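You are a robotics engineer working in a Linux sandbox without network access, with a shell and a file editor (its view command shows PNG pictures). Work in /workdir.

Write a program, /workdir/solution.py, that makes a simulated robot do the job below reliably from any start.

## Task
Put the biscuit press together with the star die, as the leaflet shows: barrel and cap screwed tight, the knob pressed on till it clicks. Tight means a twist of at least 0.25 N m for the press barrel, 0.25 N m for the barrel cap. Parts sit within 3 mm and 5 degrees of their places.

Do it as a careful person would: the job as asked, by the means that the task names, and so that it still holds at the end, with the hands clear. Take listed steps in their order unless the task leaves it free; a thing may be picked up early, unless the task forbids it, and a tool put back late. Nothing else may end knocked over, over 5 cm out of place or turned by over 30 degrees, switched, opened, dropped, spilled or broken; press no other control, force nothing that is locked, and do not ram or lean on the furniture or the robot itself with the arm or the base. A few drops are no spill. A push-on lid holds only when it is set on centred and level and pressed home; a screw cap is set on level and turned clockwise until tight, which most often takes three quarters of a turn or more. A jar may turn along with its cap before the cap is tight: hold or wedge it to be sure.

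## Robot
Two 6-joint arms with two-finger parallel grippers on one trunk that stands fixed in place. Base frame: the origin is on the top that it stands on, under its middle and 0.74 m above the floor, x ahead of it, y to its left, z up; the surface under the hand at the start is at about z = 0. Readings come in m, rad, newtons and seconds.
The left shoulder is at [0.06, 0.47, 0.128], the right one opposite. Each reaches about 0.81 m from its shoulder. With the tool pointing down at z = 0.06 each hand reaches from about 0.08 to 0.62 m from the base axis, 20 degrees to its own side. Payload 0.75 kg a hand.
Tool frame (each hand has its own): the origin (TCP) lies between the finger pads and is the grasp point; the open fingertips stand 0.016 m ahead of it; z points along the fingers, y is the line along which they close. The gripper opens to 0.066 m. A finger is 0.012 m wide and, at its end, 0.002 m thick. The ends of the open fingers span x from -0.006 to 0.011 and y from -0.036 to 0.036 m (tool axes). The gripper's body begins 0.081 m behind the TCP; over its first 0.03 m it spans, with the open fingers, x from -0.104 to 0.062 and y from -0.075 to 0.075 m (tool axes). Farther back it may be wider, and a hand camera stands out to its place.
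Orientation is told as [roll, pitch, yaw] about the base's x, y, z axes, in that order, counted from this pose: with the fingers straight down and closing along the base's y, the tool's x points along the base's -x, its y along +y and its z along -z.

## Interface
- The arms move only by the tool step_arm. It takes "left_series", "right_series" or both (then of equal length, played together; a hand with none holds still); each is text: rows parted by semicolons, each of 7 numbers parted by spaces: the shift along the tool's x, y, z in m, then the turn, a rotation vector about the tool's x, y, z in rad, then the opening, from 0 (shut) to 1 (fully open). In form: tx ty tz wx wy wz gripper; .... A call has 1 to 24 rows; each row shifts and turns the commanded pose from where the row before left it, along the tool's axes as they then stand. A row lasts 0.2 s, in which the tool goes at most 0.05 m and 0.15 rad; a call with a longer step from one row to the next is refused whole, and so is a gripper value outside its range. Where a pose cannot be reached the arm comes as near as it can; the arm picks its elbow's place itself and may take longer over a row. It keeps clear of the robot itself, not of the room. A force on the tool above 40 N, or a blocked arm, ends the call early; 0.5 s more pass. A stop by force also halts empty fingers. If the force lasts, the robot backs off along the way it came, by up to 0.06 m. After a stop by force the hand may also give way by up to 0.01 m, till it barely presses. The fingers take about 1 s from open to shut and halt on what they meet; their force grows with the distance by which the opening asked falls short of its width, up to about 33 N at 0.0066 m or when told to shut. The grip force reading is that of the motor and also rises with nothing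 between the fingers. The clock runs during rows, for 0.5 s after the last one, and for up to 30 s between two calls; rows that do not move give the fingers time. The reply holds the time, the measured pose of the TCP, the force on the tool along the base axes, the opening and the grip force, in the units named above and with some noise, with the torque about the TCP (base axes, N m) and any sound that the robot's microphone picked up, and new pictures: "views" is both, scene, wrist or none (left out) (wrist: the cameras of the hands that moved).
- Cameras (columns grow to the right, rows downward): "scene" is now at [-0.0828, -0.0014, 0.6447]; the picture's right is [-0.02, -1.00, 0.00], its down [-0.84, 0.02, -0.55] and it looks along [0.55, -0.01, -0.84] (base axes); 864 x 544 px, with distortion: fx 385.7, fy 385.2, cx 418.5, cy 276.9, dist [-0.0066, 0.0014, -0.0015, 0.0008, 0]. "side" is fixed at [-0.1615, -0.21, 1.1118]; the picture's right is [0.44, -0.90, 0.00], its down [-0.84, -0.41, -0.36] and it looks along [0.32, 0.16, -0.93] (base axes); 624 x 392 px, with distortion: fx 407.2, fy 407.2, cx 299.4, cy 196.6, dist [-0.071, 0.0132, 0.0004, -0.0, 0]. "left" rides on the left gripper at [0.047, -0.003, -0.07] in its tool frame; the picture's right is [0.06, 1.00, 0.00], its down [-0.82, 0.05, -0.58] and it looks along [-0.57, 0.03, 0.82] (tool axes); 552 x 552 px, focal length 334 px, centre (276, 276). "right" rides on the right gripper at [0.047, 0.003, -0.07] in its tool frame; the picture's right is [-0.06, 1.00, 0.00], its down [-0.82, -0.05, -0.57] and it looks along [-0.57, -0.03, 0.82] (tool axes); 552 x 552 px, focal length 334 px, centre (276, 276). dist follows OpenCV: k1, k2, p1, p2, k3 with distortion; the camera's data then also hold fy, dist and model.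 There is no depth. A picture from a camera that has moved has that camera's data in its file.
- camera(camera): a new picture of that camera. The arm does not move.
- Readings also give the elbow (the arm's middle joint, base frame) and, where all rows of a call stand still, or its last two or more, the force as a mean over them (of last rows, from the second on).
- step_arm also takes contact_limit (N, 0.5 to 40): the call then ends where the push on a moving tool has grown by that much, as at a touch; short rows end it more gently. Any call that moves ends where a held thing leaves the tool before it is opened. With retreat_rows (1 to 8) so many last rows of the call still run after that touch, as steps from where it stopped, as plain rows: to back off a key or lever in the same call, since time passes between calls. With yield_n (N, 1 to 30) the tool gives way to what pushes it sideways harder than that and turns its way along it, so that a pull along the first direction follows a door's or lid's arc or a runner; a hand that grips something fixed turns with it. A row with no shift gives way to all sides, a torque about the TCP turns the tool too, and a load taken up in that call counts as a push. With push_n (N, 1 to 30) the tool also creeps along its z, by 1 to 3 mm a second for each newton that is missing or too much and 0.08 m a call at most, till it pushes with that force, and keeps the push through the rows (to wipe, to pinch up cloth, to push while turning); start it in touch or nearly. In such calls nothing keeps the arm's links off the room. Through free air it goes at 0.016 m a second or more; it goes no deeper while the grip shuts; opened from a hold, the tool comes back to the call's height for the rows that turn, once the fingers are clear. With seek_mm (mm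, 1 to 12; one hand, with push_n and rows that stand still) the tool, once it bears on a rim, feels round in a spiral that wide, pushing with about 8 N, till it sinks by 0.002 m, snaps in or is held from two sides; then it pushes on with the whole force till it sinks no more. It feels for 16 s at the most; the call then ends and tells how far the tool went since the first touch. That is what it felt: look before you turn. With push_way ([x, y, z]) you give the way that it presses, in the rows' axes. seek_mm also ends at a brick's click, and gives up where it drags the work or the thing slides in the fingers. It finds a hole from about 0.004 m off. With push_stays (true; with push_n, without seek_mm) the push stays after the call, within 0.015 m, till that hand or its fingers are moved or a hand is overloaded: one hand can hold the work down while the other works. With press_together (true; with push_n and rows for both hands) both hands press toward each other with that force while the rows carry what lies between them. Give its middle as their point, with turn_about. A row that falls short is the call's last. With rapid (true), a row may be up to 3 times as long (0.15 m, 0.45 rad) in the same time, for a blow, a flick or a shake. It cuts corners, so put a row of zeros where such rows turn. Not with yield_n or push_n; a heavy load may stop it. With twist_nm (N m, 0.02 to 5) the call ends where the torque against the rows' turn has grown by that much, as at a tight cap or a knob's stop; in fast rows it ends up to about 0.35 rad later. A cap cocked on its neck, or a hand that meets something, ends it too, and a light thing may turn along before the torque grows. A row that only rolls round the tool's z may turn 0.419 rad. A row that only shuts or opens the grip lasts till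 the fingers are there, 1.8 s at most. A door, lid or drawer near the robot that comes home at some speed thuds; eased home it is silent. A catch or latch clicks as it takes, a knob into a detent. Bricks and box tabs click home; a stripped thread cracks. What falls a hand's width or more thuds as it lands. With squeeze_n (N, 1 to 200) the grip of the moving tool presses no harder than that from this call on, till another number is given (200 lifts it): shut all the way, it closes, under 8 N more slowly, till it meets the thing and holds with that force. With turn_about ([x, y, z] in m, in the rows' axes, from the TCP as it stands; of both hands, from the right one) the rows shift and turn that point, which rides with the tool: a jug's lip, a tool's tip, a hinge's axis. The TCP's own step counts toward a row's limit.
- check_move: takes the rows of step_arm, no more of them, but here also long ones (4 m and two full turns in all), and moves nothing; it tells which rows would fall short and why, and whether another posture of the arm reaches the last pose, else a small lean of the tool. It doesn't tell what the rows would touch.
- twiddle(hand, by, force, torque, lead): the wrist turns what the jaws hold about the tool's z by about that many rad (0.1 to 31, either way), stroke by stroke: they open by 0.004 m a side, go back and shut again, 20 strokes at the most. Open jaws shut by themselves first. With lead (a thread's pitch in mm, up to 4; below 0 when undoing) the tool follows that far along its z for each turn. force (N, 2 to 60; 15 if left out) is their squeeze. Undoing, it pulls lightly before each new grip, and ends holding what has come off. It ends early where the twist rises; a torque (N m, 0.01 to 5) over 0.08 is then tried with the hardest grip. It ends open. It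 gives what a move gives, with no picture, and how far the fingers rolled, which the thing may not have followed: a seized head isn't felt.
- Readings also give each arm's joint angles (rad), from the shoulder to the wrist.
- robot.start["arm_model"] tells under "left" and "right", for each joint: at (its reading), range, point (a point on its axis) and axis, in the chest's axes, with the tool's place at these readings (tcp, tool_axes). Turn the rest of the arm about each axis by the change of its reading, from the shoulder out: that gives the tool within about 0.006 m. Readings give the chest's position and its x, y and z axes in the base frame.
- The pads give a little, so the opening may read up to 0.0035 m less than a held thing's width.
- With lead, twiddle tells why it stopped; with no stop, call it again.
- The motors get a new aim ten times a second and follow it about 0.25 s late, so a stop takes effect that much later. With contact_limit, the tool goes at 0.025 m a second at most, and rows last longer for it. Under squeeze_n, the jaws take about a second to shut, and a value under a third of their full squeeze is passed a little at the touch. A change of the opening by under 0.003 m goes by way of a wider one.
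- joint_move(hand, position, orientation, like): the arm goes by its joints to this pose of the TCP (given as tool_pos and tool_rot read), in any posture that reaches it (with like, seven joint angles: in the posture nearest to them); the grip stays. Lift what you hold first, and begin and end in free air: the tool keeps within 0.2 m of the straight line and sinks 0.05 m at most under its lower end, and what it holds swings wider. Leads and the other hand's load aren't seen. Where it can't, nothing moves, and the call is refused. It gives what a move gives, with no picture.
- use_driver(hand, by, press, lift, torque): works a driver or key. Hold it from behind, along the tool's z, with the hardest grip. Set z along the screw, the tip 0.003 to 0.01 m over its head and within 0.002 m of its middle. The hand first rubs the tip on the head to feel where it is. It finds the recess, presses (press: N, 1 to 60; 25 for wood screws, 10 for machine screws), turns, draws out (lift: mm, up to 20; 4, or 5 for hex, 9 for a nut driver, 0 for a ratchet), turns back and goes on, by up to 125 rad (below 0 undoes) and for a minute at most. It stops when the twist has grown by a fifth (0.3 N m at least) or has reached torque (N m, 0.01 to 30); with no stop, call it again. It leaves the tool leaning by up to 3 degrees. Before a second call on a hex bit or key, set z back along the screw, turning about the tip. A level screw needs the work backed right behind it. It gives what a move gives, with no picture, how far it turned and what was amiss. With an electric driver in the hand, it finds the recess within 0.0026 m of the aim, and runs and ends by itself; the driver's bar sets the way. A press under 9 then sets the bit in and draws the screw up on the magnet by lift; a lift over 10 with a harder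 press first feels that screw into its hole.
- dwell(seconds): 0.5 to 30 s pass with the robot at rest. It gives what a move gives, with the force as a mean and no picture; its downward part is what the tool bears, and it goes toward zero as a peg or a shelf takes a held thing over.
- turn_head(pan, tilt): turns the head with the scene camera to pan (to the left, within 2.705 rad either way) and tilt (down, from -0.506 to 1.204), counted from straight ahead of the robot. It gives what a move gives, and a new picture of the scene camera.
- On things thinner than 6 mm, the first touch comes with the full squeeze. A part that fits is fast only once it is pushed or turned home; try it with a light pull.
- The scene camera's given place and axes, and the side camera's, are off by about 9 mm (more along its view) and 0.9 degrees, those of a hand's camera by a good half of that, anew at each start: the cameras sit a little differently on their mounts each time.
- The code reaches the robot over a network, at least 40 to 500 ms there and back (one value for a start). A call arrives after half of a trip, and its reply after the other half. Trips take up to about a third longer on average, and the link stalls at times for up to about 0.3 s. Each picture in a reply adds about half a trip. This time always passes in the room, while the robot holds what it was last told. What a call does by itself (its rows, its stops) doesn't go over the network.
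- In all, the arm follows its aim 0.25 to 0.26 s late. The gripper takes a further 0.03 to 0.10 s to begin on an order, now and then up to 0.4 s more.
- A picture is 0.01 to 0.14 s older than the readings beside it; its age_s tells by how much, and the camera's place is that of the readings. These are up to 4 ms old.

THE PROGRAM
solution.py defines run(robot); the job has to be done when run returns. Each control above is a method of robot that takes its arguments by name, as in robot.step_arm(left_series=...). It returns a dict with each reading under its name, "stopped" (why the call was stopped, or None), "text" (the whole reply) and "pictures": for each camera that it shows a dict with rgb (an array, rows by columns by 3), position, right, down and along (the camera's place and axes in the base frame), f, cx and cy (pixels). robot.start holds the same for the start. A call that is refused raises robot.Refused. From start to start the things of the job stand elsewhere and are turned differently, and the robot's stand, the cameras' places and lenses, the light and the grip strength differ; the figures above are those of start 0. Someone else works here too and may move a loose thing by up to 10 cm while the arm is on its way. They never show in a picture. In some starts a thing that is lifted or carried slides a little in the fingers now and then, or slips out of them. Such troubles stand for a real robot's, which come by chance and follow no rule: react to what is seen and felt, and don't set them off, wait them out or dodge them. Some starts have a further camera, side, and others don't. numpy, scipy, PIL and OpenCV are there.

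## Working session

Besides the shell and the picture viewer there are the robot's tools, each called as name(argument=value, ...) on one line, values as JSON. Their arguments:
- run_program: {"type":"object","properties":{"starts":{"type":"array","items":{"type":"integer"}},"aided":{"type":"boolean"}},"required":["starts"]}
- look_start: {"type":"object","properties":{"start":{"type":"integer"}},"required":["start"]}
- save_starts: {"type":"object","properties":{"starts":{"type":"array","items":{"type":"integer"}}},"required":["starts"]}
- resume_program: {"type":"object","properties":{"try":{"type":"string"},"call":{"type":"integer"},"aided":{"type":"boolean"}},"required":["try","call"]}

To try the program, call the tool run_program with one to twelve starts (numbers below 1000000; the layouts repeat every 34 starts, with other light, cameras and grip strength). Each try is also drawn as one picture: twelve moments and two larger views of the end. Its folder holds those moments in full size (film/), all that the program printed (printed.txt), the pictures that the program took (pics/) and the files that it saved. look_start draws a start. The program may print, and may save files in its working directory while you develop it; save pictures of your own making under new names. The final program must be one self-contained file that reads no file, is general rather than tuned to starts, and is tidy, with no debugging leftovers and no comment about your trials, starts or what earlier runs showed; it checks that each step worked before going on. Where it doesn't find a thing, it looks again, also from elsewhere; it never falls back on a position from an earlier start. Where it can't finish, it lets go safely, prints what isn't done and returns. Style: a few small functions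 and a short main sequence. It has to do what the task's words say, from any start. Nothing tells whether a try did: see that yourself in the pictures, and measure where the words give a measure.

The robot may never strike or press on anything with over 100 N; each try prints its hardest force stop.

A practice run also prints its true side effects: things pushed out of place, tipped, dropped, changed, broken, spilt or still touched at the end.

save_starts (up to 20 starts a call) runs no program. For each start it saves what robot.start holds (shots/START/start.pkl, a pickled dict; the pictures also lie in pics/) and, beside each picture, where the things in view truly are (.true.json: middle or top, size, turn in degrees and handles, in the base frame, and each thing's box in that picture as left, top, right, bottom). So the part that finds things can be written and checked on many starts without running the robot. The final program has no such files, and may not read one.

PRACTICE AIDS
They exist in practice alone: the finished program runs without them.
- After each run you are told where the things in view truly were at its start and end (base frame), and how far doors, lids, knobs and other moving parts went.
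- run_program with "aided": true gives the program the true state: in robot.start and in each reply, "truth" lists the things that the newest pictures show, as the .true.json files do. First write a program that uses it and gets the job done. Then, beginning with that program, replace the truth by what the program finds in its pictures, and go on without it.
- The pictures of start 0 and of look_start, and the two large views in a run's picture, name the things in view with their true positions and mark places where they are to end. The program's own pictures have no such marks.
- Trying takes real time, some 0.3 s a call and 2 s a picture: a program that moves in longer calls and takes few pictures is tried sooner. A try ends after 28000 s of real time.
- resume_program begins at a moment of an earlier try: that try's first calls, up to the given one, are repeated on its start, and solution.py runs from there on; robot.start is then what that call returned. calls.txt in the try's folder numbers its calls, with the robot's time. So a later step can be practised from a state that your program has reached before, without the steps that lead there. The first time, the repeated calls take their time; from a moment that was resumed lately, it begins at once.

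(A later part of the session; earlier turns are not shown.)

run_program(starts=[227,228,229,230,231,232,233,234,235])

```text
start 227: the program ran to its end; ended at 1263 s after 1023 calls; force stops 0; side effects: none; picture: runs/066_start227/film.png
truly, at the start (base frame, m): die ring middle [0.314, 0.054, 0.009], turned 171.0 degrees; star die middle [0.228, -0.185, 0.019], turned 90.0 degrees; plunger middle [0.332, 0.428, 0.013], turned 167.0 degrees; finger grip middle [0.338, -0.16, 0.019], turned -90.0 degrees; stop sleeve middle [0.239, -0.015, 0.012], turned 54.0 degrees; press barrel middle [0.116, 0.302, 0.055], turned -42.0 degrees; barrel cap middle [0.165, 0.08, 0.008], turned -62.0 degrees; plunger knob middle [0.346, 0.14, 0.023], turned -123.0 degrees; flower die middle [0.228, -0.11, 0.019], turned 90.0 degrees; press leaflet middle [0.54, -0.005, 0.133], turned -91.0 degrees; barrel board middle [0.288, 0.22, 0.004], turned -90.0 degrees; die board middle [0.288, -0.185, 0.008], turned -90.0 degrees; ribbon die middle [0.228, -0.26, 0.019], turned 90.0 degrees
truly, at the end (base frame, m): die ring middle [0.126, -0.027, 0.009], turned 17.0 degrees; star die middle [0.126, -0.026, 0.006], turned 155.0 degrees; plunger middle [0.125, -0.026, 0.086], turned 16.0 degrees; finger grip middle [0.126, -0.028, 0.107], turned -92.0 degrees; stop sleeve middle [0.125, -0.027, 0.138], turned 55.0 degrees; press barrel middle [0.126, -0.027, 0.064], turned 126.0 degrees; barrel cap middle [0.126, -0.027, 0.118], turned -56.0 degrees; plunger knob middle [0.125, -0.026, 0.167], turned -94.0 degrees; ribbon die middle [0.228, -0.26, 0.019], turned 90.0 degrees; yellow t-shirt middle [0.25, -0.693, 0.011]; barrel board middle [0.288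, 0.22, 0.004], turned -90.0 degrees; die board middle [0.288, -0.185, 0.008], turned -90.0 degrees; red t-shirt middle [0.04, -0.693, 0.011]
The barrel is turned to a twist of 0.40 N m.
The cap is turned to a twist of 0.37 N m.
The knob clicked.
The press is put together.

start 228: the program ran to its end; ended at 1227 s after 1082 calls; force stops 0; side effects: none; picture: runs/066_start228/film.png
truly, at the start (base frame, m): die ring middle [0.217, -0.007, 0.009], turned -132.0 degrees; star die middle [0.228, -0.235, 0.019], turned 90.0 degrees; plunger middle [0.246, 0.307, 0.078], turned 1.0 degrees; finger grip middle [0.338, -0.21, 0.019], turned -90.0 degrees; stop sleeve middle [0.277, -0.079, 0.012], turned 154.0 degrees; press barrel middle [0.26, 0.198, 0.063], turned 152.0 degrees; barrel cap middle [0.363, -0.042, 0.008], turned 48.0 degrees; plunger knob middle [0.297, 0.098, 0.023], turned -100.0 degrees; flower die middle [0.228, -0.16, 0.019], turned 90.0 degrees; die board middle [0.288, -0.235, 0.008], turned -90.0 degrees; barrel board middle [0.288, 0.17, 0.004], turned -90.0 degrees; press leaflet middle [0.534, 0.06, 0.133], turned -88.0 degrees; ribbon die middle [0.228, -0.31, 0.019], turned 90.0 degrees
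truly, at the end (base frame, m): die ring middle [0.148, -0.002, 0.009], turned -128.0 degrees; star die middle [0.149, -0.002, 0.006], turned 33.0 degrees; plunger middle [0.147, -0.002, 0.086], turned -159.0 degrees; finger grip middle [0.148, -0.002, 0.107], turned -99.0 degrees; stop sleeve middle [0.147, -0.003, 0.138], turned -22.0 degrees; press barrel middle [0.148, -0.002, 0.064], turned -136.0 degrees; barrel cap middle [0.148, -0.002, 0.118], turned 99.0 degrees; plunger knob middle [0.147, -0.002, 0.167], turned 121.0 degrees; ribbon die middle [0.228, -0.31, 0.019], turned 90.0 degrees; die board middle [0.288, -0.235, 0.008], turned -90.0 degrees; yellow t-shirt middle [0.25, -0.743, 0.011]; flower die middle [0.228, -0.16, 0.019], turned 90.0 degrees; barrel board middle [0.288, 0.17, 0.004], turned -90.0 degrees
The barrel is turned to a twist of 0.39 N m.
The cap is turned to a twist of 0.35 N m.
Mishap: the knob is not where it was expected.
The knob clicked.
The press is put together.

start 229: the program ran to its end; ended at 1339 s after 1021 calls; force stops 0; side effects: none; picture: runs/066_start229/film.png
truly, at the start (base frame, m): die ring middle [0.201, 0.064, 0.009], turned 74.0 degrees; star die middle [0.278, -0.185, 0.019], turned 90.0 degrees; plunger middle [0.348, 0.182, 0.086], turned 8.0 degrees; finger grip middle [0.388, -0.16, 0.019], turned -90.0 degrees; stop sleeve middle [0.512, -0.266, 0.012], turned 175.0 degrees; press barrel middle [0.476, 0.345, 0.026], turned 145.0 degrees; barrel cap middle [0.232, 0.267, 0.015], turned 124.0 degrees; plunger knob middle [0.437, 0.366, 0.015], turned 174.0 degrees; flower die middle [0.278, -0.11, 0.019], turned 90.0 degrees; die board middle [0.338, -0.185, 0.008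], turned -90.0 degrees; barrel board middle [0.338, 0.22, 0.004], turned -90.0 degrees; ribbon die middle [0.278, -0.26, 0.019], turned 90.0 degrees; press leaflet middle [0.592, 0.114, 0.133], turned -95.0 degrees
truly, at the end (base frame, m): die ring middle [0.162, 0.002, 0.009], turned -54.0 degrees; star die middle [0.162, 0.002, 0.006], turned 110.0 degrees; plunger middle [0.161, 0.002, 0.086], turned -41.0 degrees; finger grip middle [0.162, 0.0, 0.107], turned -94.0 degrees; stop sleeve middle [0.161, 0.002, 0.138], turned -166.0 degrees; press barrel middle [0.162, 0.002, 0.064], turned 19.0 degrees; barrel cap middle [0.162, 0.002, 0.118], turned -31.0 degrees; plunger knob middle [0.161, 0.002, 0.167], turned 174.0 degrees; ribbon die middle [0.278, -0.26, 0.019], turned 90.0 degrees; yellow t-shirt middle [0.3, -0.693, 0.011]; barrel board middle [0.337, 0.219, 0.004], turned -90.0 degrees; die board middle [0.338, -0.185, 0.008], turned -90.0 degrees; red t-shirt middle [0.09, -0.693, 0.011]
The barrel is turned to a twist of 0.39 N m.
The cap is turned to a twist of 0.35 N m.
The knob clicked.
The press is put together.

start 230: the program ran to its end; ended at 1196 s after 1035 calls; force stops 0; side effects: none; picture: runs/066_start230/film.png
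truly, at the start (base frame, m): die ring middle [0.216, 0.012, 0.009], turned -152.0 degrees; star die middle [0.128, -0.235, 0.019], turned 90.0 degrees; plunger middle [0.005, 0.091, 0.078], turned 26.0 degrees; finger grip middle [0.238, -0.21, 0.019], turned -90.0 degrees; stop sleeve middle [0.163, -0.061, 0.012], turned 125.0 degrees; press barrel middle [0.111, 0.003, 0.055], turned -113.0 degrees; barrel cap middle [0.195, 0.249, 0.016], turned -155.0 degrees; plunger knob middle [0.195, 0.108, 0.023], turned 77.0 degrees; press leaflet middle [0.442, 0.005, 0.133], turned -90.0 degrees; flower die middle [0.128, -0.16, 0.019], turned 90.0 degrees; barrel board middle [0.178, 0.183, 0.004], turned -89.0 degrees; die board middle [0.188, -0.235, 0.008], turned -90.0 degrees; ribbon die middle [0.128, -0.31, 0.019], turned 90.0 degrees
truly, at the end (base frame, m): die ring middle [0.233, 0.008, 0.009], turned -144.0 degrees; star die middle [0.232, 0.008, 0.006], turned -51.0 degrees; plunger middle [0.232, 0.008, 0.086], turned 130.0 degrees; finger grip middle [0.233, 0.007, 0.107], turned -92.0 degrees; stop sleeve middle [0.232, 0.008, 0.138], turned -128.0 degrees; press barrel middle [0.233, 0.008, 0.064], turned 24.0 degrees; barrel cap middle [0.233, 0.008, 0.118], turned 75.0 degrees; plunger knob middle [0.232, 0.008, 0.167], turned 93.0 degrees; ribbon die middle [0.128, -0.31, 0.019], turned 90.0 degrees; die board middle [0.188, -0.235, 0.008], turned -90.0 degrees; barrel board middle [0.178, 0.183, 0.004], turned -89.0 degrees; yellow t-shirt middle [0.15, -0.743, 0.011]; flower die middle [0.128, -0.16, 0.019], turned 90.0 degrees
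The barrel is turned to a twist of 0.40 N m.
The cap is turned to a twist of 0.34 N m.
The knob clicked.
The press is put together.

start 231: the program ran to its end; ended at 1232 s after 1033 calls; force stops 0; side effects: none; picture: runs/066_start231/film.png
truly, at the start (base frame, m): die ring middle [0.177, -0.086, 0.009], turned -71.0 degrees; star die middle [0.23, -0.336, 0.019], turned 89.0 degrees; plunger middle [0.374, 0.211, 0.078], turned -158.0 degrees; finger grip middle [0.341, -0.313, 0.019], turned -91.0 degrees; stop sleeve middle [0.118, -0.24, 0.012], turned 157.0 degrees; press barrel middle [0.278, -0.136, 0.055], turned 78.0 degrees; barrel cap middle [0.268, 0.075, 0.016], turned 32.0 degrees; plunger knob middle [0.257, -0.046, 0.015], turned -129.0 degrees; barrel board middle [0.294, 0.075, 0.004], turned -92.0 degrees; flower die middle [0.232, -0.261, 0.019], turned 89.0 degrees; die board middle [0.29, -0.337, 0.008], turned -91.0 degrees; press leaflet middle [0.539, -0.1, 0.133], turned -87.0 degrees; ribbon die middle [0.229, -0.411, 0.019], turned 89.0 degrees
truly, at the end (base frame, m): die ring middle [0.144, 0.003, 0.009], turned -81.0 degrees; star die middle [0.145, 0.003, 0.006], turned 110.0 degrees; plunger middle [0.144, 0.004, 0.086], turned 164.0 degrees; finger grip middle [0.144, 0.002, 0.107], turned -91.0 degrees; stop sleeve middle [0.144, 0.004, 0.138], turned -27.0 degrees; press barrel middle [0.144, 0.003, 0.064], turned -28.0 degrees; barrel cap middle [0.144, 0.003, 0.118], turned -62.0 degrees; plunger knob middle [0.144, 0.004, 0.167], turned -159.0 degrees; ribbon die middle [0.229, -0.411, 0.019], turned 89.0 degrees; die board middle [0.29, -0.337, 0.008], turned -91.0 degrees;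 flower die middle [0.232, -0.261, 0.019], turned 89.0 degrees
The barrel is turned to a twist of 0.38 N m.
The cap is turned to a twist of 0.37 N m.
The knob clicked.
The press is put together.

start 232: the program ran to its end; ended at 1496 s after 1109 calls; force stops 0; side effects: none; picture: runs/066_start232/film.png
truly, at the start (base frame, m): die ring middle [0.32, -0.066, 0.009], turned 92.0 degrees; star die middle [0.228, -0.235, 0.019], turned 90.0 degrees; plunger middle [0.207, -0.072, 0.078], turned 152.0 degrees; finger grip middle [0.338, -0.21, 0.019], turned -90.0 degrees; stop sleeve middle [0.275, -0.206, 0.02], turned -179.0 degrees; press barrel middle [0.304, -0.011, 0.035], turned -102.0 degrees; barrel cap middle [0.101, 0.217, 0.008], turned -21.0 degrees; plunger knob middle [0.206, 0.33, 0.015], turned -43.0 degrees; barrel board middle [0.288, 0.17, 0.004], turned -90.0 degrees; flower die middle [0.228, -0.16, 0.019], turned 90.0 degrees; die board middle [0.288, -0.235, 0.008], turned -90.0 degrees; press leaflet middle [0.535, -0.055, 0.133], turned -85.0 degrees; ribbon die middle [0.228, -0.31, 0.019], turned 90.0 degrees
truly, at the end (base frame, m): die ring middle [0.142, 0.026, 0.009], turned -152.0 degrees; star die middle [0.143, 0.027, 0.006], turned -127.0 degrees; plunger middle [0.142, 0.026, 0.086], turned 149.0 degrees; finger grip middle [0.143, 0.026, 0.107], turned -94.0 degrees; stop sleeve middle [0.143, 0.025, 0.138], turned -164.0 degrees; press barrel middle [0.142, 0.026, 0.064], turned -163.0 degrees; barrel cap middle [0.142, 0.026, 0.118], turned -70.0 degrees; plunger knob middle [0.142, 0.026, 0.167], turned 17.0 degrees; ribbon die middle [0.228, -0.31, 0.019], turned 90.0 degrees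; die board middle [0.288, -0.235, 0.008], turned -90.0 degrees; yellow t-shirt middle [0.25, -0.743, 0.011]; barrel board middle [0.288, 0.17, 0.004], turned -90.0 degrees; flower die middle [0.228, -0.16, 0.019], turned 90.0 degrees
Mishap: there is no room to handle the ring.
The barrel is turned to a twist of 0.39 N m.
The cap is turned to a twist of 0.34 N m.
The knob clicked.
The press is put together.

start 233: the program ran to its end; ended at 1392 s after 1033 calls; force stops 0; side effects: none; picture: runs/066_start233/film.png
truly, at the start (base frame, m): die ring middle [0.17, -0.012, 0.009], turned -150.0 degrees; star die middle [0.178, -0.185, 0.019], turned 90.0 degrees; plunger middle [0.194, 0.366, 0.078], turned 58.0 degrees; finger grip middle [0.288, -0.16, 0.019], turned -90.0 degrees; stop sleeve middle [0.234, -0.35, 0.012], turned -33.0 degrees; press barrel middle [0.217, 0.043, 0.026], turned -160.0 degrees; barrel cap middle [0.159, 0.219, 0.016], turned -174.0 degrees; plunger knob middle [0.359, 0.348, 0.015], turned -165.0 degrees; flower die middle [0.178, -0.11, 0.019], turned 90.0 degrees; press leaflet middle [0.485, 0.029, 0.133], turned -95.0 degrees; die board middle [0.238, -0.185, 0.008], turned -90.0 degrees; barrel board middle [0.238, 0.22, 0.004], turned -90.0 degrees; ribbon die middle [0.178, -0.26, 0.019], turned 90.0 degrees
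truly, at the end (base frame, m): die ring middle [0.16, 0.009, 0.009], turned -37.0 degrees; star die middle [0.161, 0.008, 0.006], turned 110.0 degrees; plunger middle [0.16, 0.01, 0.086], turned 70.0 degrees; finger grip middle [0.161, 0.008, 0.107], turned -93.0 degrees; stop sleeve middle [0.16, 0.009, 0.138], turned 56.0 degrees; press barrel middle [0.16, 0.009, 0.064], turned -115.0 degrees; barrel cap middle [0.16, 0.009, 0.118], turned -150.0 degrees; plunger knob middle [0.16, 0.009, 0.167], turned -134.0 degrees; ribbon die middle [0.178, -0.26, 0.019], turned 90.0 degrees; yellow t-shirt middle [0.2, -0.693, 0.011]; barrel board middle [0.238, 0.22, 0.004], turned -90.0 degrees; die board middle [0.238, -0.185, 0.008], turned -90.0 degrees
The barrel is turned to a twist of 0.35 N m.
The cap is turned to a twist of 0.40 N m.
The knob clicked.
The press is put together.

start 234: the program ran to its end; ended at 1493 s after 1096 calls; force stops 0; side effects: none; picture: runs/066_start234/film.png
truly, at the start (base frame, m): die ring middle [0.178, -0.115, 0.009], turned 107.0 degrees; star die middle [0.178, -0.285, 0.019], turned 90.0 degrees; plunger middle [0.184, -0.034, 0.078], turned 138.0 degrees; finger grip middle [0.288, -0.26, 0.019], turned -90.0 degrees; stop sleeve middle [0.088, -0.268, 0.012], turned 104.0 degrees; press barrel middle [0.296, -0.041, 0.055], turned 36.0 degrees; barrel cap middle [0.248, 0.263, 0.008], turned -111.0 degrees; plunger knob middle [0.242, 0.163, 0.023], turned 40.0 degrees; barrel board middle [0.237, 0.101, 0.004], turned -92.0 degrees; press leaflet middle [0.484, -0.112, 0.133], turned -95.0 degrees; flower die middle [0.178, -0.21, 0.019], turned 90.0 degrees; die board middle [0.238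, -0.285, 0.008], turned -90.0 degrees; ribbon die middle [0.178, -0.36, 0.019], turned 90.0 degrees
truly, at the end (base frame, m): die ring middle [0.157, -0.024, 0.009], turned -110.0 degrees; star die middle [0.157, -0.025, 0.006], turned -141.0 degrees; plunger middle [0.156, -0.024, 0.086], turned 120.0 degrees; finger grip middle [0.157, -0.025, 0.107], turned -92.0 degrees; stop sleeve middle [0.157, -0.025, 0.138], turned 132.0 degrees; press barrel middle [0.157, -0.024, 0.064], turned -35.0 degrees; barrel cap middle [0.157, -0.024, 0.118], turned -70.0 degrees; plunger knob middle [0.156, -0.024, 0.167], turned 116.0 degrees; ribbon die middle [0.178, -0.36, 0.019], turned 90.0 degrees; die board middle [0.238, -0.285, 0.008], turned -90.0 degrees; flower die middle [0.178, -0.21, 0.019], turned 90.0 degrees; yellow t-shirt middle [0.2, -0.793, 0.011]
The barrel is turned to a twist of 0.39 N m.
The cap is turned to a twist of 0.40 N m.
The knob clicked.
The press is put together.

start 235: the program ran to its end; ended at 1177 s after 1028 calls; force stops 0; side effects: none; picture: runs/066_start235/film.png
truly, at the start (base frame, m): die ring middle [0.168, 0.069, 0.009], turned 105.0 degrees; star die middle [0.178, -0.185, 0.019], turned 90.0 degrees; plunger middle [0.25, 0.173, 0.086], turned 67.0 degrees; finger grip middle [0.288, -0.16, 0.019], turned -90.0 degrees; stop sleeve middle [0.082, -0.269, 0.012], turned 79.0 degrees; press barrel middle [0.227, -0.024, 0.055], turned 20.0 degrees; barrel cap middle [0.116, 0.281, 0.013], turned -47.0 degrees; plunger knob middle [0.272, 0.249, 0.023], turned 125.0 degrees; barrel board middle [0.238, 0.22, 0.004], turned -90.0 degrees; ribbon die middle [0.178, -0.26, 0.019], turned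 90.0 degrees; yellow t-shirt middle [0.2, -0.693, 0.011]; die board middle [0.238, -0.185, 0.008], turned -90.0 degrees; press leaflet middle [0.497, 0.023, 0.133], turned -92.0 degrees
truly, at the end (base frame, m): die ring middle [0.164, 0.012, 0.009], turned -174.0 degrees; star die middle [0.165, 0.012, 0.006], turned -44.0 degrees; plunger middle [0.164, 0.012, 0.086], turned 60.0 degrees; finger grip middle [0.165, 0.012, 0.107], turned -84.0 degrees; stop sleeve middle [0.164, 0.012, 0.138], turned 175.0 degrees; press barrel middle [0.164, 0.012, 0.064], turned 133.0 degrees; barrel cap middle [0.164, 0.012, 0.118], turned 20.0 degrees; plunger knob middle [0.164, 0.012, 0.167], turned -26.0 degrees; ribbon die middle [0.178, -0.26, 0.019], turned 90.0 degrees; yellow t-shirt middle [0.2, -0.693, 0.011]; barrel board middle [0.238, 0.22, 0.004], turned -90.0 degrees; die board middle [0.238, -0.185, 0.008], turned -90.0 degrees
The barrel is turned to a twist of 0.35 N m.
The cap is turned to a twist of 0.39 N m.
The knob clicked.
The press is put together.
```

View /workdir/runs/066_start228/film.png

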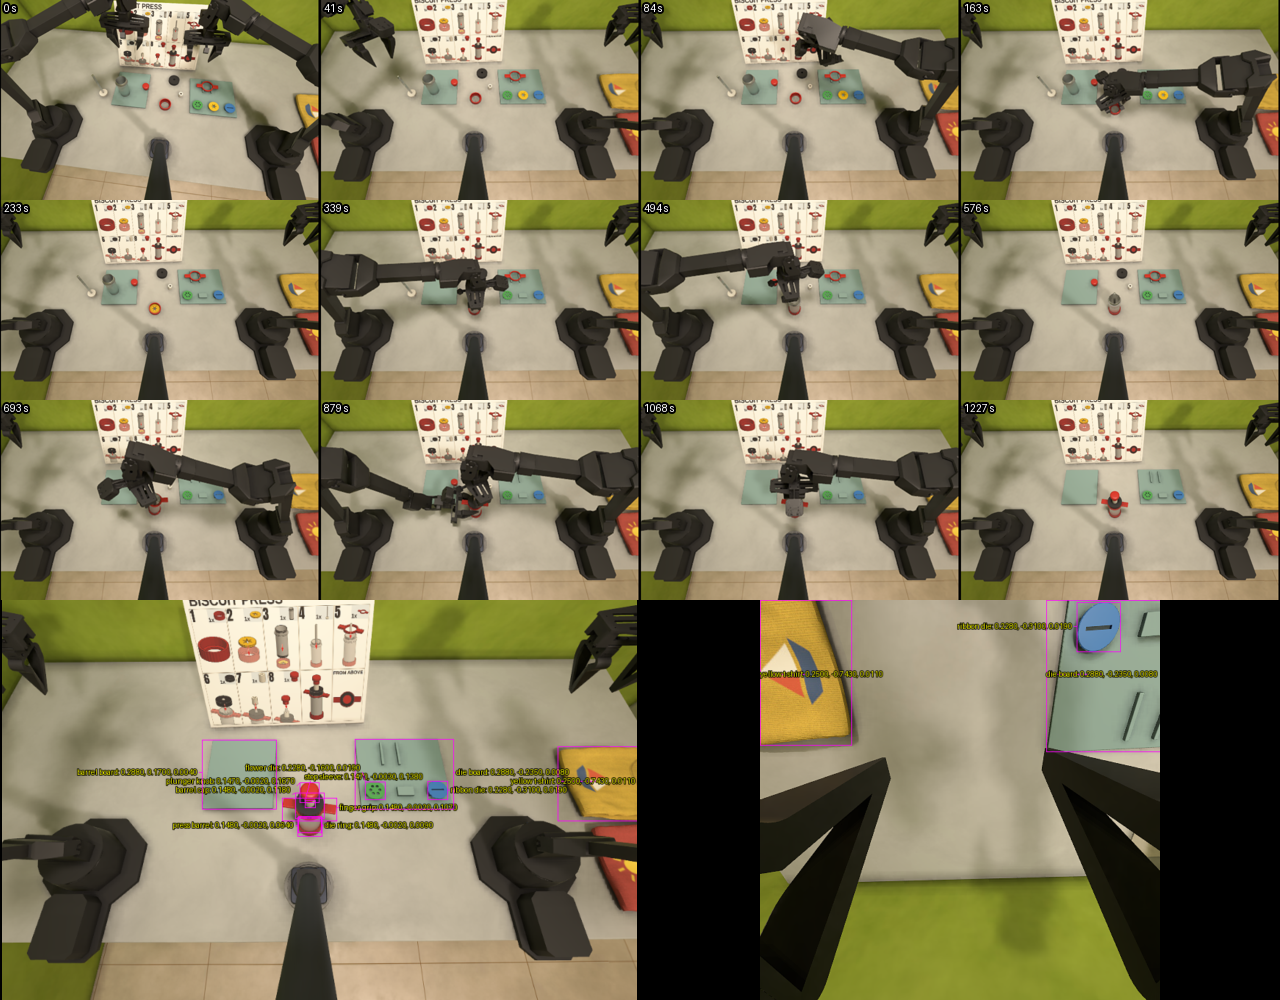

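```bash
cd /workdir && cp solution.py dev/final_066.py; df -h /workdir | tail -1; du -sh runs
```

```text
/dev/vda        252G  4.6G   77G   6% /
2.2G	runs
```

run_program(starts=[236,237,238,239,240,241,242,243,244])

```text
start 236: the program ran to its end; ended at 1410 s after 1029 calls; force stops 0; side effects: none; picture: runs/067_start236/film.png
truly, at the start (base frame, m): die ring middle [0.316, -0.033, 0.009], turned 59.0 degrees; star die middle [0.228, -0.235, 0.019], turned 90.0 degrees; plunger middle [0.234, -0.027, 0.078], turned 40.0 degrees; finger grip middle [0.338, -0.21, 0.019], turned -90.0 degrees; stop sleeve middle [0.179, -0.096, 0.012], turned 58.0 degrees; press barrel middle [0.425, -0.014, 0.025], turned 1.0 degrees; barrel cap middle [0.234, 0.316, 0.008], turned -58.0 degrees; plunger knob middle [0.202, 0.156, 0.023], turned -138.0 degrees; flower die middle [0.228, -0.16, 0.019], turned 90.0 degrees; barrel board middle [0.288, 0.17, 0.004], turned -90.0 degrees; die board middle [0.288, -0.235, 0.008], turned -90.0 degrees; press leaflet middle [0.542, -0.031, 0.133], turned -89.0 degrees; ribbon die middle [0.228, -0.31, 0.019], turned 90.0 degrees
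truly, at the end (base frame, m): die ring middle [0.125, 0.02, 0.009], turned -117.0 degrees; star die middle [0.126, 0.019, 0.006], turned -161.0 degrees; plunger middle [0.124, 0.02, 0.086], turned 70.0 degrees; finger grip middle [0.124, 0.019, 0.107], turned -90.0 degrees; stop sleeve middle [0.123, 0.019, 0.138], turned 70.0 degrees; press barrel middle [0.125, 0.02, 0.064], turned -16.0 degrees; barrel cap middle [0.125, 0.02, 0.118], turned -90.0 degrees; plunger knob middle [0.124, 0.02, 0.167], turned -78.0 degrees; ribbon die middle [0.228, -0.31, 0.019], turned 90.0 degrees; die board middle [0.288, -0.235, 0.008], turned -90.0 degrees; yellow t-shirt middle [0.25, -0.743, 0.011]; flower die middle [0.228, -0.16, 0.019], turned 90.0 degrees; barrel board middle [0.288, 0.17, 0.004], turned -90.0 degrees
The barrel is turned to a twist of 0.40 N m.
The cap is turned to a twist of 0.38 N m.
The knob clicked.
The press is put together.

start 237: the program ran to its end; ended at 1337 s after 1174 calls; force stops 0; side effects: none; picture: runs/067_start237/film.png
truly, at the start (base frame, m): die ring middle [0.372, -0.012, 0.009], turned 177.0 degrees; star die middle [0.232, -0.189, 0.019], turned 91.0 degrees; plunger middle [0.204, -0.009, 0.078], turned -72.0 degrees; finger grip middle [0.341, -0.162, 0.019], turned -89.0 degrees; stop sleeve middle [0.36, 0.077, 0.012], turned -25.0 degrees; press barrel middle [0.19, 0.342, 0.055], turned -67.0 degrees; barrel cap middle [0.09, 0.129, 0.008], turned -42.0 degrees; plunger knob middle [0.461, 0.313, 0.015], turned -58.0 degrees; flower die middle [0.23, -0.114, 0.019], turned 91.0 degrees; die board middle [0.292, -0.188, 0.008], turned -89.0 degrees; press leaflet middle [0.523, -0.036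, 0.133], turned -91.0 degrees; barrel board middle [0.288, 0.22, 0.004], turned -90.0 degrees; ribbon die middle [0.234, -0.264, 0.019], turned 91.0 degrees
truly, at the end (base frame, m): die ring middle [0.156, -0.004, 0.009], turned -70.0 degrees; star die middle [0.157, -0.004, 0.006], turned 100.0 degrees; plunger middle [0.156, -0.003, 0.086], turned 129.0 degrees; finger grip middle [0.156, -0.004, 0.107], turned -96.0 degrees; stop sleeve middle [0.155, -0.004, 0.138], turned 34.0 degrees; press barrel middle [0.156, -0.004, 0.064], turned 116.0 degrees; barrel cap middle [0.156, -0.004, 0.118], turned -20.0 degrees; plunger knob middle [0.156, -0.003, 0.167], turned -28.0 degrees; ribbon die middle [0.234, -0.264, 0.019], turned 91.0 degrees; yellow t-shirt middle [0.25, -0.693, 0.011]; barrel board middle [0.288, 0.22, 0.004], turned -90.0 degrees; die board middle [0.292, -0.188, 0.008], turned -89.0 degrees; red t-shirt middle [0.04, -0.693, 0.011]
The barrel is turned to a twist of 0.37 N m.
Mishap: the fingers did not get to the cap.
The cap is turned to a twist of 0.35 N m.
The knob clicked.
The press is put together.

start 238: the program ran to its end; ended at 1512 s after 1112 calls; force stops 0; side effects: none; picture: runs/067_start238/film.png
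truly, at the start (base frame, m): die ring middle [0.174, -0.003, 0.009], turned 113.0 degrees; star die middle [0.178, -0.185, 0.019], turned 90.0 degrees; plunger middle [0.084, 0.276, 0.078], turned -90.0 degrees; finger grip middle [0.288, -0.16, 0.019], turned -90.0 degrees; stop sleeve middle [0.048, -0.088, 0.012], turned -167.0 degrees; press barrel middle [0.408, 0.281, 0.055], turned 87.0 degrees; barrel cap middle [0.189, 0.296, 0.016], turned -111.0 degrees; plunger knob middle [0.096, 0.035, 0.015], turned 46.0 degrees; ribbon die middle [0.178, -0.26, 0.019], turned 90.0 degrees; barrel board middle [0.238, 0.22, 0.004], turned -90.0 degrees; yellow t-shirt middle [0.2, -0.693, 0.011]; die board middle [0.238, -0.185, 0.008], turned -90.0 degrees; press leaflet middle [0.494, 0.018, 0.133], turned -85.0 degrees
truly, at the end (base frame, m): die ring middle [0.228, -0.001, 0.009], turned -141.0 degrees; star die middle [0.228, -0.002, 0.006], turned 172.0 degrees; plunger middle [0.227, -0.001, 0.086], turned -4.0 degrees; finger grip middle [0.227, -0.002, 0.107], turned -98.0 degrees; stop sleeve middle [0.227, -0.002, 0.138], turned 178.0 degrees; press barrel middle [0.228, -0.001, 0.064], turned -67.0 degrees; barrel cap middle [0.228, -0.001, 0.118], turned -167.0 degrees; plunger knob middle [0.227, -0.001, 0.167], turned -28.0 degrees; ribbon die middle [0.178, -0.26, 0.019], turned 90.0 degrees; yellow t-shirt middle [0.2, -0.693, 0.011]; barrel board middle [0.238, 0.22, 0.004], turned -90.0 degrees; die board middle [0.238, -0.185, 0.008], turned -90.0 degrees
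Mishap: the ring is not where it was expected.
The barrel is turned to a twist of 0.34 N m.
The cap is turned to a twist of 0.40 N m.
The knob clicked.
The press is put together.

start 239: the program ran to its end; ended at 1530 s after 1014 calls; force stops 0; side effects: none; picture: runs/067_start239/film.png
truly, at the start (base frame, m): die ring middle [0.219, -0.052, 0.009], turned 73.0 degrees; star die middle [0.278, -0.285, 0.019], turned 90.0 degrees; plunger middle [0.371, -0.011, 0.078], turned 71.0 degrees; finger grip middle [0.388, -0.26, 0.019], turned -90.0 degrees; stop sleeve middle [0.22, -0.303, 0.012], turned 30.0 degrees; press barrel middle [0.22, 0.07, 0.055], turned 141.0 degrees; barrel cap middle [0.329, 0.266, 0.008], turned 156.0 degrees; plunger knob middle [0.398, -0.112, 0.015], turned -118.0 degrees; barrel board middle [0.351, 0.127, 0.004], turned -92.0 degrees; flower die middle [0.278, -0.21, 0.019], turned 90.0 degrees; die board middle [0.338, -0.285, 0.008], turned -90.0 degrees; ribbon die middle [0.278, -0.36, 0.019], turned 90.0 degrees; press leaflet middle [0.603, -0.026, 0.133], turned -89.0 degrees
truly, at the end (base frame, m): die ring middle [0.165, 0.0, 0.009], turned -111.0 degrees; star die middle [0.165, 0.0, 0.006], turned 147.0 degrees; plunger middle [0.165, 0.0, 0.086], turned 115.0 degrees; finger grip middle [0.165, 0.0, 0.107], turned -92.0 degrees; stop sleeve middle [0.166, 0.0, 0.138], turned 28.0 degrees; press barrel middle [0.165, 0.0, 0.064], turned 116.0 degrees; barrel cap middle [0.165, 0.0, 0.118], turned 153.0 degrees; plunger knob middle [0.165, 0.0, 0.167], turned -134.0 degrees; ribbon die middle [0.278, -0.36, 0.019], turned 90.0 degrees; die board middle [0.338, -0.285, 0.008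], turned -90.0 degrees; flower die middle [0.278, -0.21, 0.019], turned 90.0 degrees; yellow t-shirt middle [0.3, -0.793, 0.011]
The barrel is turned to a twist of 0.34 N m.
The cap is turned to a twist of 0.37 N m.
The knob clicked.
The press is put together.

start 240: the program ran to its end; ended at 1497 s after 1147 calls; force stops 0; side effects: none; picture: runs/067_start240/film.png
truly, at the start (base frame, m): die ring middle [0.169, -0.039, 0.009], turned -7.0 degrees; star die middle [0.178, -0.235, 0.019], turned 90.0 degrees; plunger middle [0.158, 0.049, 0.078], turned 37.0 degrees; finger grip middle [0.288, -0.21, 0.019], turned -90.0 degrees; stop sleeve middle [0.285, -0.028, 0.012], turned -82.0 degrees; press barrel middle [0.218, 0.332, 0.055], turned -121.0 degrees; barrel cap middle [0.141, 0.24, 0.014], turned 37.0 degrees; plunger knob middle [0.124, 0.147, 0.015], turned -49.0 degrees; press leaflet middle [0.467, -0.012, 0.133], turned -93.0 degrees; barrel board middle [0.238, 0.17, 0.004], turned -90.0 degrees; flower die middle [0.178, -0.16, 0.019], turned 90.0 degrees; die board middle [0.238, -0.235, 0.008], turned -90.0 degrees; ribbon die middle [0.178, -0.31, 0.019], turned 90.0 degrees
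truly, at the end (base frame, m): die ring middle [0.161, 0.005, 0.009], turned 80.0 degrees; star die middle [0.16, 0.004, 0.006], turned 101.0 degrees; plunger middle [0.161, 0.006, 0.086], turned -102.0 degrees; finger grip middle [0.161, 0.004, 0.107], turned -94.0 degrees; stop sleeve middle [0.161, 0.005, 0.138], turned -8.0 degrees; press barrel middle [0.161, 0.005, 0.064], turned -160.0 degrees; barrel cap middle [0.161, 0.005, 0.118], turned 106.0 degrees; plunger knob middle [0.161, 0.006, 0.167], turned -139.0 degrees; ribbon die middle [0.178, -0.31, 0.019], turned 90.0 degrees; die board middle [0.238, -0.235, 0.008], turned -90.0 degrees; yellow t-shirt middle [0.2, -0.743, 0.011]; barrel board middle [0.238, 0.17, 0.004], turned -90.0 degrees; flower die middle [0.178, -0.16, 0.019], turned 90.0 degrees
The barrel is turned to a twist of 0.36 N m.
The cap is turned to a twist of 0.35 N m.
The knob clicked.
The press is put together.

start 241: the program ran to its end; ended at 1500 s after 1170 calls; force stops 0; side effects: none; picture: runs/067_start241/film.png
truly, at the start (base frame, m): die ring middle [0.154, 0.015, 0.009], turned -53.0 degrees; star die middle [0.128, -0.235, 0.019], turned 90.0 degrees; plunger middle [0.122, 0.11, 0.086], turned 143.0 degrees; finger grip middle [0.238, -0.21, 0.019], turned -90.0 degrees; stop sleeve middle [0.273, -0.095, 0.012], turned -178.0 degrees; press barrel middle [-0.001, 0.125, 0.055], turned -96.0 degrees; barrel cap middle [0.267, -0.029, 0.008], turned -16.0 degrees; plunger knob middle [0.065, -0.066, 0.015], turned 162.0 degrees; press leaflet middle [0.431, 0.053, 0.133], turned -87.0 degrees; barrel board middle [0.188, 0.17, 0.004], turned -90.0 degrees; die board middle [0.188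, -0.235, 0.008], turned -90.0 degrees; flower die middle [0.128, -0.16, 0.019], turned 90.0 degrees; ribbon die middle [0.128, -0.31, 0.019], turned 90.0 degrees
truly, at the end (base frame, m): die ring middle [0.155, -0.004, 0.009], turned -168.0 degrees; star die middle [0.156, -0.003, 0.006], turned -97.0 degrees; plunger middle [0.155, -0.004, 0.086], turned 172.0 degrees; finger grip middle [0.156, -0.004, 0.107], turned -91.0 degrees; stop sleeve middle [0.155, -0.004, 0.138], turned -28.0 degrees; press barrel middle [0.155, -0.004, 0.064], turned -168.0 degrees; barrel cap middle [0.155, -0.004, 0.118], turned -34.0 degrees; plunger knob middle [0.155, -0.004, 0.167], turned -139.0 degrees; ribbon die middle [0.128, -0.31, 0.019], turned 90.0 degrees; die board middle [0.188, -0.235, 0.008], turned -90.0 degrees; yellow t-shirt middle [0.15, -0.743, 0.011]; barrel board middle [0.188, 0.17, 0.004], turned -90.0 degrees; flower die middle [0.128, -0.16, 0.019], turned 90.0 degrees
Mishap: the fingers did not close on the ring.
The barrel is turned to a twist of 0.36 N m.
The cap is turned to a twist of 0.37 N m.
The knob clicked.
The press is put together.

start 242: the program ran to its end; ended at 1368 s after 1132 calls; force stops 0; side effects: none; picture: runs/067_start242/film.png
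truly, at the start (base frame, m): die ring middle [0.233, -0.056, 0.009], turned 98.0 degrees; star die middle [0.228, -0.235, 0.019], turned 90.0 degrees; plunger middle [0.213, 0.02, 0.078], turned -19.0 degrees; finger grip middle [0.338, -0.21, 0.019], turned -90.0 degrees; stop sleeve middle [0.083, -0.186, 0.012], turned 55.0 degrees; press barrel middle [0.316, 0.093, 0.063], turned -59.0 degrees; barrel cap middle [0.182, 0.192, 0.015], turned -81.0 degrees; plunger knob middle [0.28, 0.308, 0.015], turned -44.0 degrees; flower die middle [0.228, -0.16, 0.019], turned 90.0 degrees; die board middle [0.288, -0.235, 0.008], turned -90.0 degrees; barrel board middle [0.288, 0.17, 0.004], turned -90.0 degrees; ribbon die middle [0.228, -0.31, 0.019], turned 90.0 degrees; press leaflet middle [0.526, -0.024, 0.133], turned -87.0 degrees
truly, at the end (base frame, m): die ring middle [0.126, -0.028, 0.009], turned -79.0 degrees; star die middle [0.126, -0.028, 0.006], turned -84.0 degrees; plunger middle [0.126, -0.027, 0.086], turned -37.0 degrees; finger grip middle [0.127, -0.028, 0.107], turned -93.0 degrees; stop sleeve middle [0.126, -0.028, 0.138], turned 70.0 degrees; press barrel middle [0.126, -0.028, 0.064], turned 12.0 degrees; barrel cap middle [0.126, -0.028, 0.118], turned 107.0 degrees; plunger knob middle [0.126, -0.027, 0.167], turned 1.0 degrees; ribbon die middle [0.228, -0.31, 0.019], turned 90.0 degrees; die board middle [0.288, -0.235, 0.008], turned -90.0 degrees; yellow t-shirt middle [0.25, -0.743, 0.011]; flower die middle [0.228, -0.16, 0.019], turned 90.0 degrees; barrel board middle [0.288, 0.17, 0.004], turned -90.0 degrees
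Mishap: the ring is not where it was expected.
The barrel is turned to a twist of 0.38 N m.
The cap is turned to a twist of 0.38 N m.
The knob clicked.
The press is put together.

start 243: the program ran to its end; ended at 1327 s after 1105 calls; force stops 0; side effects: none; picture: runs/067_start243/film.png
truly, at the start (base frame, m): die ring middle [0.21, -0.002, 0.009], turned 6.0 degrees; star die middle [0.178, -0.185, 0.019], turned 90.0 degrees; plunger middle [0.185, 0.26, 0.086], turned 145.0 degrees; finger grip middle [0.288, -0.16, 0.019], turned -90.0 degrees; stop sleeve middle [0.276, -0.054, 0.012], turned 66.0 degrees; press barrel middle [0.247, 0.108, 0.055], turned 82.0 degrees; barrel cap middle [0.1, 0.047, 0.008], turned 157.0 degrees; plunger knob middle [0.305, 0.004, 0.015], turned 55.0 degrees; press leaflet middle [0.462, 0.022, 0.133], turned -90.0 degrees; flower die middle [0.178, -0.11, 0.019], turned 90.0 degrees; die board middle [0.238, -0.185, 0.008], turned -90.0 degrees; barrel board middle [0.24, 0.225, 0.004], turned -95.0 degrees; ribbon die middle [0.178, -0.26, 0.019], turned 90.0 degrees
truly, at the end (base frame, m): die ring middle [0.149, 0.01, 0.009], turned 40.0 degrees; star die middle [0.15, 0.01, 0.006], turned -39.0 degrees; plunger middle [0.148, 0.01, 0.086], turned 142.0 degrees; finger grip middle [0.15, 0.011, 0.107], turned -83.0 degrees; stop sleeve middle [0.148, 0.01, 0.138], turned -70.0 degrees; press barrel middle [0.149, 0.01, 0.064], turned -115.0 degrees; barrel cap middle [0.149, 0.01, 0.118], turned 128.0 degrees; plunger knob middle [0.148, 0.01, 0.167], turned 70.0 degrees; ribbon die middle [0.178, -0.26, 0.019], turned 90.0 degrees; yellow t-shirt middle [0.2, -0.693, 0.011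]; barrel board middle [0.24, 0.225, 0.004], turned -95.0 degrees; die board middle [0.238, -0.185, 0.008], turned -90.0 degrees
The barrel is turned to a twist of 0.40 N m.
The cap is turned to a twist of 0.41 N m.
The knob clicked.
The press is put together.

start 244: the program ran to its end; ended at 1516 s after 1074 calls; force stops 0; side effects: none; picture: runs/067_start244/film.png
truly, at the start (base frame, m): die ring middle [0.414, 0.033, 0.009], turned -109.0 degrees; star die middle [0.278, -0.235, 0.019], turned 90.0 degrees; plunger middle [0.423, -0.057, 0.078], turned 180.0 degrees; finger grip middle [0.388, -0.21, 0.019], turned -90.0 degrees; stop sleeve middle [0.344, -0.071, 0.012], turned 104.0 degrees; press barrel middle [0.223, 0.084, 0.055], turned 74.0 degrees; barrel cap middle [0.219, 0.313, 0.008], turned 80.0 degrees; plunger knob middle [0.224, -0.081, 0.015], turned -42.0 degrees; flower die middle [0.278, -0.16, 0.019], turned 90.0 degrees; press leaflet middle [0.579, -0.059, 0.133], turned -92.0 degrees; die board middle [0.338, -0.235, 0.008], turned -90.0 degrees; barrel board middle [0.345, 0.199, 0.004], turned -101.0 degrees; ribbon die middle [0.278, -0.31, 0.019], turned 90.0 degrees
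truly, at the end (base frame, m): die ring middle [0.149, 0.019, 0.009], turned 34.0 degrees; star die middle [0.149, 0.017, 0.006], turned -60.0 degrees; plunger middle [0.148, 0.018, 0.086], turned -135.0 degrees; finger grip middle [0.149, 0.019, 0.107], turned -90.0 degrees; stop sleeve middle [0.148, 0.019, 0.138], turned 128.0 degrees; press barrel middle [0.149, 0.019, 0.064], turned -135.0 degrees; barrel cap middle [0.149, 0.019, 0.118], turned -12.0 degrees; plunger knob middle [0.148, 0.018, 0.167], turned -117.0 degrees; ribbon die middle [0.278, -0.31, 0.019], turned 90.0 degrees; die board middle [0.338, -0.235, 0.008], turned -90.0 degrees; yellow t-shirt middle [0.3, -0.743, 0.011]; barrel board middle [0.345, 0.199, 0.004], turned -101.0 degrees; flower die middle [0.278, -0.16, 0.019], turned 90.0 degrees; red t-shirt middle [0.09, -0.743, 0.011]
The barrel is turned to a twist of 0.37 N m.
The cap is turned to a twist of 0.36 N m.
The knob clicked.
The press is put together.
```

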